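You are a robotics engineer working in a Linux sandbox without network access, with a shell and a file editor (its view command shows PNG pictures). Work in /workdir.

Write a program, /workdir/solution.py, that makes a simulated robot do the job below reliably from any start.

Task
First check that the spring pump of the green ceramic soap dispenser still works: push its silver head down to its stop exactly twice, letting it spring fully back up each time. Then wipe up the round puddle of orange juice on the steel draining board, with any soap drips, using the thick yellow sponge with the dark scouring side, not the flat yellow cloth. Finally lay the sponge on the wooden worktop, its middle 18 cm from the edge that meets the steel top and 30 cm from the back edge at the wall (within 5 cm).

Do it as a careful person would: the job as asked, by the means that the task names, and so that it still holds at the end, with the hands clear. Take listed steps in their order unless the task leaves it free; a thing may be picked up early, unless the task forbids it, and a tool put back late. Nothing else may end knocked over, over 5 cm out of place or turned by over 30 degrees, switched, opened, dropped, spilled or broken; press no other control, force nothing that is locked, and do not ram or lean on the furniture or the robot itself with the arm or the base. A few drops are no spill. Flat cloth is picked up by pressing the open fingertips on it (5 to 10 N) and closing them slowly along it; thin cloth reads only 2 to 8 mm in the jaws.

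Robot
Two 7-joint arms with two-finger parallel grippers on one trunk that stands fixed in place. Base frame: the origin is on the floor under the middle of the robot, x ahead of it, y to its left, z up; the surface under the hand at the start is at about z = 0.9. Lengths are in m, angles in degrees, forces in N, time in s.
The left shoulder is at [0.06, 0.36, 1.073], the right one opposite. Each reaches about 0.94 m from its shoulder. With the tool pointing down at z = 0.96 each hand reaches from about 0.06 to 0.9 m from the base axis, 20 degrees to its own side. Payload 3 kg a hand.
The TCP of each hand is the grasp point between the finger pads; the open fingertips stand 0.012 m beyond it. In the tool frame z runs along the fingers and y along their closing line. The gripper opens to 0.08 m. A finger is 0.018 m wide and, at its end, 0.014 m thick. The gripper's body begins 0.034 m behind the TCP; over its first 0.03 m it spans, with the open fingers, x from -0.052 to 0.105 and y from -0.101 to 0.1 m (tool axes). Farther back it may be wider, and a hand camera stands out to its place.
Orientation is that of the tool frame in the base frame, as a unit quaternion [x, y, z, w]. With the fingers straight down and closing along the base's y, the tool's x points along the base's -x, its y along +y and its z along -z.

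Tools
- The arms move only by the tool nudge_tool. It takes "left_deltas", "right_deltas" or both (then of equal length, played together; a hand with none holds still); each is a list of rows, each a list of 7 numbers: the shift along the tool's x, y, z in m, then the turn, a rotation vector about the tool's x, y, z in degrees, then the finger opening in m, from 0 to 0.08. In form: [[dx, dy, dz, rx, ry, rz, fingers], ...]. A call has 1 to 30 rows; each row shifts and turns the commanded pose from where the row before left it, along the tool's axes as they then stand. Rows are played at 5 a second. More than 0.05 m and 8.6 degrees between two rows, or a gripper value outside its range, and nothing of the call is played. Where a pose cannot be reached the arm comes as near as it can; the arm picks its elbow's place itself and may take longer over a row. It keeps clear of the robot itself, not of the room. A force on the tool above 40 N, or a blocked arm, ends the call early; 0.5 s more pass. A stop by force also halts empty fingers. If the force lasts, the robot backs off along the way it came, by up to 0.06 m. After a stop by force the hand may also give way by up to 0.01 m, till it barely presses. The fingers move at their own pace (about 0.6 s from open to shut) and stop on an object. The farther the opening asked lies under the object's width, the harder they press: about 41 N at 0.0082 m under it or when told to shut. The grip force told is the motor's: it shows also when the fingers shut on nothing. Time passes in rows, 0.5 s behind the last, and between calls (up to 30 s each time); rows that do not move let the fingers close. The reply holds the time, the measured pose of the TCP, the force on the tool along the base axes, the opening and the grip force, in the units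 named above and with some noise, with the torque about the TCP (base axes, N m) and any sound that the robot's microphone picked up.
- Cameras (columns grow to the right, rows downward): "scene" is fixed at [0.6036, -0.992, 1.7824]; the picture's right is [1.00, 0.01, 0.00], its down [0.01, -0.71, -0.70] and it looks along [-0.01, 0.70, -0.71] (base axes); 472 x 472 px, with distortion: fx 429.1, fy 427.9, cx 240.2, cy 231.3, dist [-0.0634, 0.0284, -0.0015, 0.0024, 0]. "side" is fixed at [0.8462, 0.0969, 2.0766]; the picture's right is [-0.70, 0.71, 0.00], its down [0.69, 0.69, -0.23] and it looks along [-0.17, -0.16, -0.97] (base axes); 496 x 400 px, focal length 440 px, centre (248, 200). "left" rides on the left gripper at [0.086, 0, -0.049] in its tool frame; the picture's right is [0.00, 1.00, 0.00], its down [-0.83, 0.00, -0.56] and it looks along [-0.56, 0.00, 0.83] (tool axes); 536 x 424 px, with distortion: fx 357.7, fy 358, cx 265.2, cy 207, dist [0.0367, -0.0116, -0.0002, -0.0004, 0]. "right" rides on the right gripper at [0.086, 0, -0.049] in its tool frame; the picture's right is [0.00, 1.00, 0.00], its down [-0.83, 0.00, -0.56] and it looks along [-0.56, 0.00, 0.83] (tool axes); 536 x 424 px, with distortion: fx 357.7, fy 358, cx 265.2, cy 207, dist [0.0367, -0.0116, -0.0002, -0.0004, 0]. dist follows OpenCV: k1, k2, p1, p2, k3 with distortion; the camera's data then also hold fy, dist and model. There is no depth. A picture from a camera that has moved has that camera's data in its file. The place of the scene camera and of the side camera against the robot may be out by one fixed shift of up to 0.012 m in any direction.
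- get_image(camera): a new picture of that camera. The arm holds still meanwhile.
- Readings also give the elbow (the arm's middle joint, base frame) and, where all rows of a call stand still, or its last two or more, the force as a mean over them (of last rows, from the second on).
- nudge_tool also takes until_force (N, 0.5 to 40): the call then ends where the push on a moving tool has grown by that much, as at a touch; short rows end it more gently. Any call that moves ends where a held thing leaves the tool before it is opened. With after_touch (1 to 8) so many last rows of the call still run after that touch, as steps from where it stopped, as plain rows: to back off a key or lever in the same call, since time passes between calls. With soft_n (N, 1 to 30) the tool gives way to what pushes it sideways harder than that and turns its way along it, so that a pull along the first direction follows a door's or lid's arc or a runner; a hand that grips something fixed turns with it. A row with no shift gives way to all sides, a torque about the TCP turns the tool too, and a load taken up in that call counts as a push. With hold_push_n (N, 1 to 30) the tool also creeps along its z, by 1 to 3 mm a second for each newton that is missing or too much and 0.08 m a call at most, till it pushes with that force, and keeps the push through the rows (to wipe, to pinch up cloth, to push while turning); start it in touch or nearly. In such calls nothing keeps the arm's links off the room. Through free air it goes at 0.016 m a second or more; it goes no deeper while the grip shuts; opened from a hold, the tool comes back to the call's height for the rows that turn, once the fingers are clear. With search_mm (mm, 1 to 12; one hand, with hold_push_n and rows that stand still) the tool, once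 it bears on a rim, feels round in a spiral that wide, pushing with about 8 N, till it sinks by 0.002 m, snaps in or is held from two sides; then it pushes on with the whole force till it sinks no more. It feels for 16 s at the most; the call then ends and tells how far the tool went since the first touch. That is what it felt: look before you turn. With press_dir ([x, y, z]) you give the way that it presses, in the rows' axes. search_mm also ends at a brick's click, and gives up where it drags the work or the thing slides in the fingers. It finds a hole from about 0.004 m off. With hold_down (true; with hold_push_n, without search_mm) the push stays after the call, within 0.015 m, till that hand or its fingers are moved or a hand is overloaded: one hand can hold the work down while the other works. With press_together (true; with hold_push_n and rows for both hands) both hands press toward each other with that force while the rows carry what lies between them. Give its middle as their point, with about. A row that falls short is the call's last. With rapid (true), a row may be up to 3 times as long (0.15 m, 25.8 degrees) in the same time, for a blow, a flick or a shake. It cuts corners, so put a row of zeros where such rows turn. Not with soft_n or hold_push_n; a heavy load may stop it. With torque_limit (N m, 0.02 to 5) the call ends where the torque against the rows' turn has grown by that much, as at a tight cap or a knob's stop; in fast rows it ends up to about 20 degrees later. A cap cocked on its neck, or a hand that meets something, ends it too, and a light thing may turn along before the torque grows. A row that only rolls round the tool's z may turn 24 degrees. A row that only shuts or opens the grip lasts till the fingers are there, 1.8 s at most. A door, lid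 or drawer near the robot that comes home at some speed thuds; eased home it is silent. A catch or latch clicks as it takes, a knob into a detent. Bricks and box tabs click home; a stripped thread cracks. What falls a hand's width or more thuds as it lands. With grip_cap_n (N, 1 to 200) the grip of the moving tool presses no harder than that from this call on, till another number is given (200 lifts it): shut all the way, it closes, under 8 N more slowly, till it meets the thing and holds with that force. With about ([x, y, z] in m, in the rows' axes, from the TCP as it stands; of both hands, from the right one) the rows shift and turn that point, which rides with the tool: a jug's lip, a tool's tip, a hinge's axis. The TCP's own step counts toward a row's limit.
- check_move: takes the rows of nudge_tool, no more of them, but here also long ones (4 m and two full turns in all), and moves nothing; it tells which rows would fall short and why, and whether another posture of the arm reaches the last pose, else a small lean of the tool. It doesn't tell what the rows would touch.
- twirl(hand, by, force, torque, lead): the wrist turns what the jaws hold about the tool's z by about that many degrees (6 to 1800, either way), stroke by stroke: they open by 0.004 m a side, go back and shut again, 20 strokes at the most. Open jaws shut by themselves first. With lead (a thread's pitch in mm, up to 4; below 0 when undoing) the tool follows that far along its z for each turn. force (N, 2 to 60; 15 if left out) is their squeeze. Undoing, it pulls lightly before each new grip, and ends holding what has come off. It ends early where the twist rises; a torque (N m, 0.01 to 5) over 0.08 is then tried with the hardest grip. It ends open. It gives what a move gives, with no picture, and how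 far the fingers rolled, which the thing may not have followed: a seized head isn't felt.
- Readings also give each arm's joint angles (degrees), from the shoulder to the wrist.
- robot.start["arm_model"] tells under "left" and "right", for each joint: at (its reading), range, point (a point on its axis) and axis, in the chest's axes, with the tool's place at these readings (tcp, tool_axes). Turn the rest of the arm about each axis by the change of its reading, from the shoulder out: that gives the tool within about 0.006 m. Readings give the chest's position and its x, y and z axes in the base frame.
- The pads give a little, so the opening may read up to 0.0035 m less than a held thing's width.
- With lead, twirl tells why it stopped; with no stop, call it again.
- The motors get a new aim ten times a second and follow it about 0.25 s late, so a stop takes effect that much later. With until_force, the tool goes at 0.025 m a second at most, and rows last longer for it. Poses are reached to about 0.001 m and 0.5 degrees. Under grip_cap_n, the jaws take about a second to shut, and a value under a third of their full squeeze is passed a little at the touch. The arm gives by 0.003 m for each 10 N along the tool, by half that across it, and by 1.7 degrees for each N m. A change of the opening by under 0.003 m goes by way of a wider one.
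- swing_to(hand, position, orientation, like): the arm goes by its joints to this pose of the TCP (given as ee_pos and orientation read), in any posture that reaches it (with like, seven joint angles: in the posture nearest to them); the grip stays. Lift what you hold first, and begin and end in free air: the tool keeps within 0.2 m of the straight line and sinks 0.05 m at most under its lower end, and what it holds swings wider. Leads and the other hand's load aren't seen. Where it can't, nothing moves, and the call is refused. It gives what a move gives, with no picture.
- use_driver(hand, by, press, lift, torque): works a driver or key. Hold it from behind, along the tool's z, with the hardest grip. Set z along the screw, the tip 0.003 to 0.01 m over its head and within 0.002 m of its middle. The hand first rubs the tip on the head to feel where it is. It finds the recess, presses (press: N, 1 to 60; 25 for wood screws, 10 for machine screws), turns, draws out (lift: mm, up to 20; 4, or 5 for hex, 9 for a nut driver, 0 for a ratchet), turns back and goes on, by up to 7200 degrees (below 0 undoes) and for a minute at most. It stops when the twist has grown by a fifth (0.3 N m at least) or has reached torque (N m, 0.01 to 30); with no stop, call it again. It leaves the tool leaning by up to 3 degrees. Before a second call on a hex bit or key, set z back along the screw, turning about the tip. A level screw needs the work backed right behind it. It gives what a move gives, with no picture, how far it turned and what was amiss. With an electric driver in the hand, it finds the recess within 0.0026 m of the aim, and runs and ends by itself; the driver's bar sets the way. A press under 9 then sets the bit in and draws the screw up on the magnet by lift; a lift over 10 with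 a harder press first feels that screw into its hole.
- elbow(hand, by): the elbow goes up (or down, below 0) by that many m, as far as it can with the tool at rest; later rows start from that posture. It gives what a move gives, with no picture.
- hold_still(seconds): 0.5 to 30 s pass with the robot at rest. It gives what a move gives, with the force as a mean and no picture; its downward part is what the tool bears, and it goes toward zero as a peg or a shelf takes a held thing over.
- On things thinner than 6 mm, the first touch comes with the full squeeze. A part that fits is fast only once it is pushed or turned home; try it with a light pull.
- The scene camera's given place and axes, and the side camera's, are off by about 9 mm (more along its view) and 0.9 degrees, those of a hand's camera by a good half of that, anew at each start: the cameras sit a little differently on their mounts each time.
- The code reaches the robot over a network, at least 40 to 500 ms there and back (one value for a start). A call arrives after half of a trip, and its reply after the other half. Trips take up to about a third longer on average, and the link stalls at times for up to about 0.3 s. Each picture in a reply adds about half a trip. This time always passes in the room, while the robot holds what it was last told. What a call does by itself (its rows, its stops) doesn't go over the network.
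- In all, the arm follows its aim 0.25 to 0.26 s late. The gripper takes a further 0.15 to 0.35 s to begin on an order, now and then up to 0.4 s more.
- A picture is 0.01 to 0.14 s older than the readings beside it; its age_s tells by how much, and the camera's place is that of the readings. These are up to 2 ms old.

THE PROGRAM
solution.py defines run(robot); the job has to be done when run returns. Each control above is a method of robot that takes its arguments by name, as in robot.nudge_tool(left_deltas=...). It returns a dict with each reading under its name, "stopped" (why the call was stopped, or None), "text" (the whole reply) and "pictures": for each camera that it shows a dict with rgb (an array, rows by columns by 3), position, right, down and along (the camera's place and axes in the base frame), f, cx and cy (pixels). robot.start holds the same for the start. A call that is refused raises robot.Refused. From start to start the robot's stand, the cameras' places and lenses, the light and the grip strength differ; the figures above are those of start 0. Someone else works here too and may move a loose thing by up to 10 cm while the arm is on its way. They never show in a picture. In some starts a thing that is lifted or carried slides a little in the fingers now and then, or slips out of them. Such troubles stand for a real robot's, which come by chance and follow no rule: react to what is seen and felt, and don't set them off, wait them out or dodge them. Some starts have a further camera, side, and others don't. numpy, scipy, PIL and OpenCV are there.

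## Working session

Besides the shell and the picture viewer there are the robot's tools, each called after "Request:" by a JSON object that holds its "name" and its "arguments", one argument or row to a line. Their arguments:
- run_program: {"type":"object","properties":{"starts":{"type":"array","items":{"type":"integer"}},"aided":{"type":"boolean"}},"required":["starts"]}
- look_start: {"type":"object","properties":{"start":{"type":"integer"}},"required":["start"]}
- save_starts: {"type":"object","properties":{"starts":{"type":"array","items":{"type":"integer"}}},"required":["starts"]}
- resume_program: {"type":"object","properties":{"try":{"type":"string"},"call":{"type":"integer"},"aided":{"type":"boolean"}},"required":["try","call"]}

Start 0 reads:
t: 0.0
left_ee_pos: [0.4751, 0.249, 1.3265]
left_orientation: [0.0, 1.0, 0.0, 0.0]
left_force: [-0.6, -0.4, 0.4]
left_wrist_torque: [-0.03, -0.01, 0.01]
left_finger_gap: 0.0799
left_gripper_force: 0.0
left_joint angles: [6.5, -19.6, 6.4, 101.4, 2.2, 98.1, 12.9]
left_elbow: [0.0298, 0.3522, 1.398]
right_ee_pos: [0.4539, -0.1713, 1.3311]
right_orientation: [0.0, 1.0, 0.0, 0.0]
right_force: [0.4, 0.2, -0.4]
right_wrist_torque: [0.01, 0.01, -0.02]
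right_finger_gap: 0.0801
right_gripper_force: 0.0
right_joint angles: [13.0, -18.2, 9.7, 99.3, 3.1, 98.7, 22.7]
right_elbow: [0.0376, -0.3532, 1.3976]
chest position: [-0.0001, 0.0, 1.073]
chest axes: [[1.0, 0.0, 0.0], [0.0, 1.0, 0.0], [0.0, 0.0, 1.0]]
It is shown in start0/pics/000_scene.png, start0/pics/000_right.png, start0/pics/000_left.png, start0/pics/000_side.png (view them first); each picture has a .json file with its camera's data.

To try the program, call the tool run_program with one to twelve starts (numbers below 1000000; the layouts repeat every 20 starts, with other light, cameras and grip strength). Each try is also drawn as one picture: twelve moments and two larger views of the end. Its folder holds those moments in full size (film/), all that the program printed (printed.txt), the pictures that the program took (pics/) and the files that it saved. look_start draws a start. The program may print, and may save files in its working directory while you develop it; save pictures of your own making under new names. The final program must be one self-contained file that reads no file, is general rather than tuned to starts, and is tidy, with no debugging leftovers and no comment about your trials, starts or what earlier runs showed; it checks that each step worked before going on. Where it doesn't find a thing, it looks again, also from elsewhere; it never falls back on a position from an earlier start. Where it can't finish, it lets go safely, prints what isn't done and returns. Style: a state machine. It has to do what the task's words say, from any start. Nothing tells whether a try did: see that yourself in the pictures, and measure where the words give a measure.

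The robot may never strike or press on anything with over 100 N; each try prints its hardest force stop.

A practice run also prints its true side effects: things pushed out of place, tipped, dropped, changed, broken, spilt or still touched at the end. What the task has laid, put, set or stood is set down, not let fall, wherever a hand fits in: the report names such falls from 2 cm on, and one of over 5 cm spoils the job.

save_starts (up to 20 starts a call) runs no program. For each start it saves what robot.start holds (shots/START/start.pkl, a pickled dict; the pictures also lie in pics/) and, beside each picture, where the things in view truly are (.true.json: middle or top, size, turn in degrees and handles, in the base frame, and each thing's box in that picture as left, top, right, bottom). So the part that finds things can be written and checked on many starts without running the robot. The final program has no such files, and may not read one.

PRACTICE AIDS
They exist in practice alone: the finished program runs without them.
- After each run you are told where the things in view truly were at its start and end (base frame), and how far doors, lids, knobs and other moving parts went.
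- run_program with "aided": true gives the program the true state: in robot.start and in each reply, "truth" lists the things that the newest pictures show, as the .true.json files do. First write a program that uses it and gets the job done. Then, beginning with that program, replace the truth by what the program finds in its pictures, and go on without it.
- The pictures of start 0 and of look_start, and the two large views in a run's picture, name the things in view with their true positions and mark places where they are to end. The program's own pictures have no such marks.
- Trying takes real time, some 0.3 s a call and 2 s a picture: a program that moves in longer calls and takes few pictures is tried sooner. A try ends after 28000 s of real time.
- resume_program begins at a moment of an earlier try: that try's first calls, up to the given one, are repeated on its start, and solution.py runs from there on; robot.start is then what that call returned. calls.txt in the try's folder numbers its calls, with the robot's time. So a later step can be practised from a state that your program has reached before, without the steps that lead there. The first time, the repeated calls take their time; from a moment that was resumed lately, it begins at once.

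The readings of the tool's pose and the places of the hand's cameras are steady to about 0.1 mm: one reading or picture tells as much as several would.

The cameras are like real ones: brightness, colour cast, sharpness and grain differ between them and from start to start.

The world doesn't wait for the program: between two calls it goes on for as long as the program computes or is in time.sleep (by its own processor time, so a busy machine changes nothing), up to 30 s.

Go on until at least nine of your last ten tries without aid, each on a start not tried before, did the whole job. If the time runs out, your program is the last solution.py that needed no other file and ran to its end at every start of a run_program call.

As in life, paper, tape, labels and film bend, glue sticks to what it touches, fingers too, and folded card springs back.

```bash
cd /workdir; ls -laR . | head -50; cat start0/pics/*.json; nproc; free -g; python3 -c "import cv2, scipy, numpy, sys; print(cv2.__version__, scipy.__version__, numpy.__version__, sys.version)"
```

```text
.:
total 16
drwxr-xr-x  4 agent agent 4096 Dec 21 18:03 .
drwxr-xr-x 22 root  root  4096 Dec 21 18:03 ..
drwxr-xr-x  2 agent agent 4096 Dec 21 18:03 pics
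drwxr-xr-x  3 agent agent 4096 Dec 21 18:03 start0

./pics:
total 8
drwxr-xr-x 2 agent agent 4096 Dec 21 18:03 .
drwxr-xr-x 4 agent agent 4096 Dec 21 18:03 ..

./start0:
total 12
drwxr-xr-x 3 agent agent 4096 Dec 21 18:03 .
drwxr-xr-x 4 agent agent 4096 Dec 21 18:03 ..
drwxr-xr-x 2 agent agent 4096 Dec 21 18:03 pics

./start0/pics:
total 1132
drwxr-xr-x 2 agent agent   4096 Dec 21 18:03 .
drwxr-xr-x 3 agent agent   4096 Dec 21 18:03 ..
-rw-r--r-- 1 agent agent    276 Jan  1  1970 000_left.json
-rw-r--r-- 1 agent agent 290183 Jan  1  1970 000_left.png
-rw-r--r-- 1 agent agent    277 Jan  1  1970 000_right.json
-rw-r--r-- 1 agent agent 261621 Jan  1  1970 000_right.png
-rw-r--r-- 1 agent agent    276 Jan  1  1970 000_scene.json
-rw-r--r-- 1 agent agent 292885 Jan  1  1970 000_scene.png
-rw-r--r-- 1 agent agent    197 Jan  1  1970 000_side.json
-rw-r--r-- 1 agent agent 285339 Jan  1  1970 000_side.png
{"position": [0.3888, 0.2499, 1.3755], "right": [0.0006, 1.0, 0.0002], "down": [0.8274, -0.0008, 0.5616], "along": [0.5616, -0.0002, -0.8274], "f": 357.7, "cx": 265.2, "cy": 207.0, "fy": 358.0, "dist": [0.0367, -0.0116, -0.0002, -0.0004, 0], "model": "radial", "age_s": 0.023}{"position": [0.3676, -0.1709, 1.3794], "right": [0.0007, 1.0, 0.0003], "down": [0.8273, -0.0008, 0.5618], "along": [0.5618, -0.0001, -0.8273], "f": 357.7, "cx": 265.2, "cy": 207.0, "fy": 358.0, "dist": [0.0367, -0.0116, -0.0002, -0.0004, 0], "model": "radial", "age_s": 0.022}{"position": [0.6036, -0.992, 1.7824], "right": [0.9999, 0.0125, 0.0], "down": [0.0089, -0.7107, -0.7035], "along": [-0.0088, 0.7034, -0.7107], "f": 429.1, "cx": 240.2, "cy": 231.3, "fy": 427.9, "dist": [-0.0634, 0.0284, -0.0015, 0.0024, 0], "model": "radial", "age_s": 0.076}{"position": [0.8462, 0.0969, 2.0766], "right": [-0.7045, 0.7097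, 0.0], "down": [0.6901, 0.685, -0.2334], "along": [-0.1657, -0.1644, -0.9724], "f": 440.4, "cx": 248.0, "cy": 200.0, "age_s": 0.087}2
               total        used        free      shared  buff/cache   available
Mem:               3           0           3           0           0           3
Swap:              0           0           0
4.12.0 1.16.1 2.3.5 3.13.15 (main, Aug  5 2026, 12:25:43) [GCC 15.3.0]
```

View /workdir/start0/pics/000_scene.png

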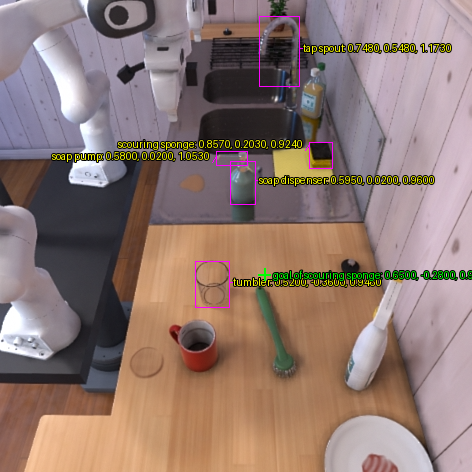

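View /workdir/start0/pics/000_right.png

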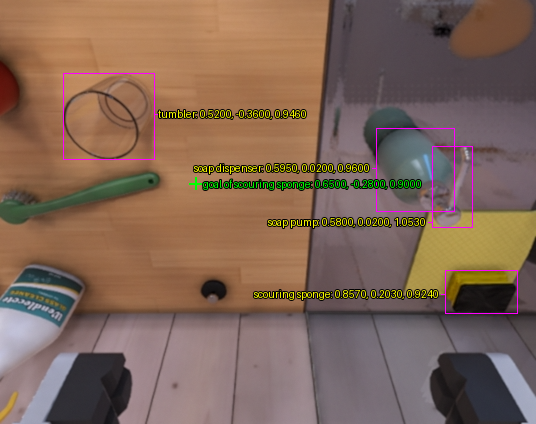

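View /workdir/start0/pics/000_left.png

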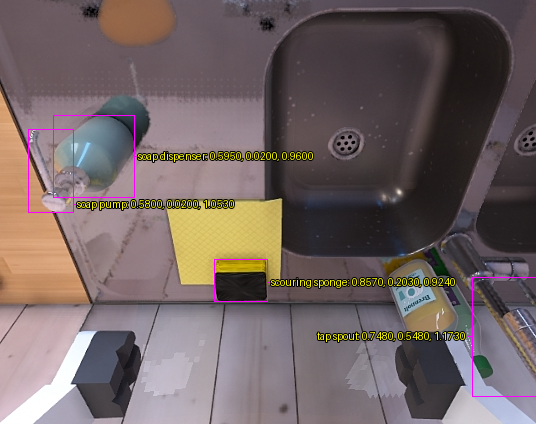

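View /workdir/start0/pics/000_side.png

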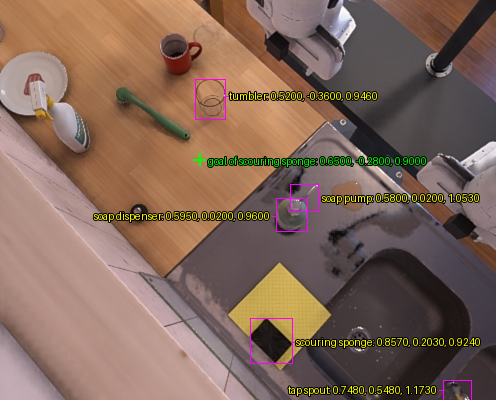

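Request:
{"name": "save_starts", "arguments": {
  "starts": [0,1,2,3,4,5,6,7,8,9,10,11,12,13,14,15,16,17,18,19]
}}

```text
shots/0: start.pkl, pics/000_scene.true.json, pics/000_right.true.json, pics/000_left.true.json, pics/000_side.true.json
shots/1: start.pkl, pics/000_scene.true.json, pics/000_right.true.json, pics/000_left.true.json, pics/000_side.true.json
shots/2: start.pkl, pics/000_scene.true.json, pics/000_right.true.json, pics/000_left.true.json, pics/000_side.true.json
shots/3: start.pkl, pics/000_scene.true.json, pics/000_right.true.json, pics/000_left.true.json, pics/000_side.true.json
shots/4: start.pkl, pics/000_scene.true.json, pics/000_right.true.json, pics/000_left.true.json, pics/000_side.true.json
shots/5: start.pkl, pics/000_scene.true.json, pics/000_right.true.json, pics/000_left.true.json, pics/000_side.true.json
shots/6: start.pkl, pics/000_scene.true.json, pics/000_right.true.json, pics/000_left.true.json, pics/000_side.true.json
shots/7: start.pkl, pics/000_scene.true.json, pics/000_right.true.json, pics/000_left.true.json, pics/000_side.true.json
shots/8: start.pkl, pics/000_scene.true.json, pics/000_right.true.json, pics/000_left.true.json, pics/000_side.true.json
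shots/9: start.pkl, pics/000_scene.true.json, pics/000_right.true.json, pics/000_left.true.json, pics/000_side.true.json
shots/10: start.pkl, pics/000_scene.true.json, pics/000_right.true.json, pics/000_left.true.json, pics/000_side.true.json
shots/11: start.pkl, pics/000_scene.true.json, pics/000_right.true.json, pics/000_left.true.json, pics/000_side.true.json
shots/12: start.pkl, pics/000_scene.true.json, pics/000_right.true.json, pics/000_left.true.json, pics/000_side.true.json
shots/13: start.pkl, pics/000_scene.true.json, pics/000_right.true.json, pics/000_left.true.json, pics/000_side.true.json
shots/14: start.pkl, pics/000_scene.true.json, pics/000_right.true.json, pics/000_left.true.json, pics/000_side.true.json
shots/15: start.pkl, pics/000_scene.true.json, pics/000_right.true.json, pics/000_left.true.json, pics/000_side.true.json
shots/16: start.pkl, pics/000_scene.true.json, pics/000_right.true.json, pics/000_left.true.json, pics/000_side.true.json
shots/17: start.pkl, pics/000_scene.true.json, pics/000_right.true.json, pics/000_left.true.json, pics/000_side.true.json
shots/18: start.pkl, pics/000_scene.true.json, pics/000_right.true.json, pics/000_left.true.json, pics/000_side.true.json
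shots/19: start.pkl, pics/000_scene.true.json, pics/000_right.true.json, pics/000_left.true.json, pics/000_side.true.json
```

```bash
cd /workdir; ls shots/0 shots/0/pics; cat shots/0/pics/000_scene.true.json; echo; python3 -c "
import pickle
s=pickle.load(open('shots/0/start.pkl','rb'))
for k,v in s.items():
    if k=='pictures':
        for c,p in v.items(): print(c,{a:(b if a!='rgb' else b.shape) for a,b in p.items()})
    else: print(k,':',v)
"
```

```text
shots/0:
pics
start.pkl

shots/0/pics:
000_left.json
000_left.png
000_left.true.json
000_right.json
000_right.png
000_right.true.json
000_scene.json
000_scene.png
000_scene.true.json
000_side.json
000_side.png
000_side.true.json
{"time_s": 0.0, "things": [{"name": "soap pump", "centre": [0.58, 0.02, 1.053], "handles": [[0.595, 0.02, 1.062]], "moves": "slides", "axis": [0.0, 0.0, -1.0], "now": -0.0, "shut_open": [0.0, 0.016], "box": [216, 151, 247, 165]}, {"name": "scouring sponge", "centre": [0.857, 0.203, 0.924], "corners": [[0.888, 0.161, 0.905], [0.886, 0.246, 0.933], [0.825, 0.244, 0.914], [0.828, 0.159, 0.933]], "top_z": 0.945, "box": [309, 142, 332, 168]}, {"name": "narrow wooden worktop", "top": [0.62, -0.43, 0.9], "size": [0.4, 0.54], "yaw": -90.0}, {"name": "tap spout", "centre": [0.748, 0.548, 1.173], "handles": [[0.693, 0.509, 1.234]], "moves": "turns", "axis": [0.0, 0.0, 1.0], "pivot": [0.79, 0.578, 0.99], "now": 35.1, "shut_open": [35.0, -45.0], "box": [259, 16, 299, 86]}, {"name": "tumbler", "centre": [0.52, -0.36, 0.946], "size": [0.08, 0.078, 0.092], "yaw": -90.0, "tilt": 0, "foot_top_z": [0.9, 0.992], "box": [195, 261, 229, 307]}, {"name": "soap dispenser", "centre": [0.595, 0.02, 0.96], "size": [0.076, 0.076, 0.126], "yaw": -90.0, "tilt": 0, "foot_top_z": [0.897, 1.023], "box": [230, 161, 255, 204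]}]}
stopped : None
text : t: 0.0
left_ee_pos: [0.4751, 0.249, 1.3265]
left_orientation: [0.0, 1.0, 0.0, 0.0]
left_force: [-0.6, -0.4, 0.4]
left_wrist_torque: [-0.03, -0.01, 0.01]
left_finger_gap: 0.0799
left_gripper_force: 0.0
left_joint angles: [6.5, -19.6, 6.4, 101.4, 2.2, 98.1, 12.9]
left_elbow: [0.0298, 0.3522, 1.398]
right_ee_pos: [0.4539, -0.1713, 1.3311]
right_orientation: [0.0, 1.0, 0.0, 0.0]
right_force: [0.4, 0.2, -0.4]
right_wrist_torque: [0.01, 0.01, -0.02]
right_finger_gap: 0.0801
right_gripper_force: 0.0
right_joint angles: [13.0, -18.2, 9.7, 99.3, 3.1, 98.7, 22.7]
right_elbow: [0.0376, -0.3532, 1.3976]
chest position: [-0.0001, 0.0, 1.073]
chest axes: [[1.0, 0.0, 0.0], [0.0, 1.0, 0.0], [0.0, 0.0, 1.0]]
t : 0.0
left_ee_pos : [0.4751, 0.249, 1.3265]
left_orientation : [0.0, 1.0, 0.0, 0.0]
left_force : [-0.6, -0.4, 0.4]
left_wrist_torque : [-0.03, -0.01, 0.01]
left_finger_gap : 0.0799
left_gripper_force : 0.0
left_joint angles : [6.5, -19.6, 6.4, 101.4, 2.2, 98.1, 12.9]
left_elbow : [0.0298, 0.3522, 1.398]
right_ee_pos : [0.4539, -0.1713, 1.3311]
right_orientation : [0.0, 1.0, 0.0, 0.0]
right_force : [0.4, 0.2, -0.4]
right_wrist_torque : [0.01, 0.01, -0.02]
right_finger_gap : 0.0801
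right_gripper_force : 0.0
right_joint angles : [13.0, -18.2, 9.7, 99.3, 3.1, 98.7, 22.7]
right_elbow : [0.0376, -0.3532, 1.3976]
chest position : [-0.0001, 0.0, 1.073]
chest axes : [[1.0, 0.0, 0.0], [0.0, 1.0, 0.0], [0.0, 0.0, 1.0]]
scene {'position': array([ 0.6036, -0.992 ,  1.7824]), 'right': array([0.9999, 0.0125, 0.    ]), 'down': array([ 0.0089, -0.7107, -0.7035]), 'along': array([-0.0088,  0.7034, -0.7107]), 'f': 429.1, 'cx': 240.2, 'cy': 231.3, 'fy': 427.9, 'dist': array([-0.0634,  0.0284, -0.0015,  0.0024,  0.    ]), 'model': 'radial', 'age_s': 0.076, 'rgb': (472, 472, 3)}
right {'position': array([ 0.3676, -0.1709,  1.3794]), 'right': array([7.e-04, 1.e+00, 3.e-04]), 'down': array([ 8.273e-01, -8.000e-04,  5.618e-01]), 'along': array([ 5.618e-01, -1.000e-04, -8.273e-01]), 'f': 357.7, 'cx': 265.2, 'cy': 207.0, 'fy': 358.0, 'dist': array([ 0.0367, -0.0116, -0.0002, -0.0004,  0.    ]), 'model': 'radial', 'age_s': 0.022, 'rgb': (424, 536, 3)}
left {'position': array([0.3888, 0.2499, 1.3755]), 'right': array([6.e-04, 1.e+00, 2.e-04]), 'down': array([ 8.274e-01, -8.000e-04,  5.616e-01]), 'along': array([ 5.616e-01, -2.000e-04, -8.274e-01]), 'f': 357.7, 'cx': 265.2, 'cy': 207.0, 'fy': 358.0, 'dist': array([ 0.0367, -0.0116, -0.0002, -0.0004,  0.    ]), 'model': 'radial', 'age_s': 0.023, 'rgb': (424, 536, 3)}
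side {'position': array([0.8462, 0.0969, 2.0766]), 'right': array([-0.7045,  0.7097,  0.    ]), 'down': array([ 0.6901,  0.685 , -0.2334]), 'along': array([-0.1657, -0.1644, -0.9724]), 'f': 440.4, 'cx': 248.0, 'cy': 200.0, 'age_s': 0.087, 'rgb': (400, 496, 3)}
arm_model : {'left': {'at': [6.53, -19.58, 6.45, 101.41, 2.18, 98.06, 12.92], 'range': [[-164.0, 164.0], [-99.0, 99.0], [-164.0, 164.0], [6.0, 174.0], [-164.0, 164.0], [-33.0, 179.0], [-209.0, 119.0]], 'point': [[0.06, 0.36, 0.0], [0.06, 0.36, 0.0], [-0.0452, 0.372, 0.2977], [0.0305, 0.3541, 0.3252], [0.3891, 0.2686, 0.4606], [0.3891, 0.2686, 0.4606], [0.4749, 0.249, 0.3536]], 'axis': [[0.0, 0.0, -1.0], [0.1137, 0.9935, 0.0], [0.333, -0.0381, -0.9422], [0.2181, 0.9752, 0.0376], [-0.9651, 0.2213, -0.1401], [0.2235, 0.9747, 0.0], [0.0001, 0.0, 1.0]], 'slides': [False, False, False, False, False, False, False], 'tcp': [0.4749, 0.249, 0.2536], 'tool_axes': [[-1.0, -0.0001, 0.0001], [-0.0001, 1.0, 0.0], [-0.0001, 0.0, -1.0]]}, 'right': {'at': [13.03, -18.22, 9.72, 99.27, 3.06, 98.69, 22.73], 'range': [[-164.0, 164.0], [-99.0, 99.0], [-164.0, 164.0], [6.0, 174.0], [-164.0, 164.0], [-33.0, 179.0], [-209.0, 119.0]], 'point': [[0.06, -0.36, 0.0], [0.06, -0.36, 0.0], [-0.0363, -0.3823, 0.3002], [0.0359, -0.3513, 0.3256], [0.3728, -0.2053, 0.4651], [0.3728, -0.2053, 0.4651], [0.4539, -0.1713, 0.3581]], 'axis': [[0.0, 0.0, 1.0], [-0.2254, 0.9743, 0.0], [-0.3046, -0.0705, 0.9499], [-0.3785, 0.9241, -0.0528], [0.9117, 0.382, 0.1511], [-0.3865, 0.9223, 0.0], [0.0, 0.0, -1.0]], 'slides': [False, False, False, False, False, False, False], 'tcp': [0.4539, -0.1713, 0.2581], 'tool_axes': [[-1.0, -0.0001, 0.0], [-0.0001, 1.0, 0.0], [0.0, 0.0, -1.0]]}}
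```

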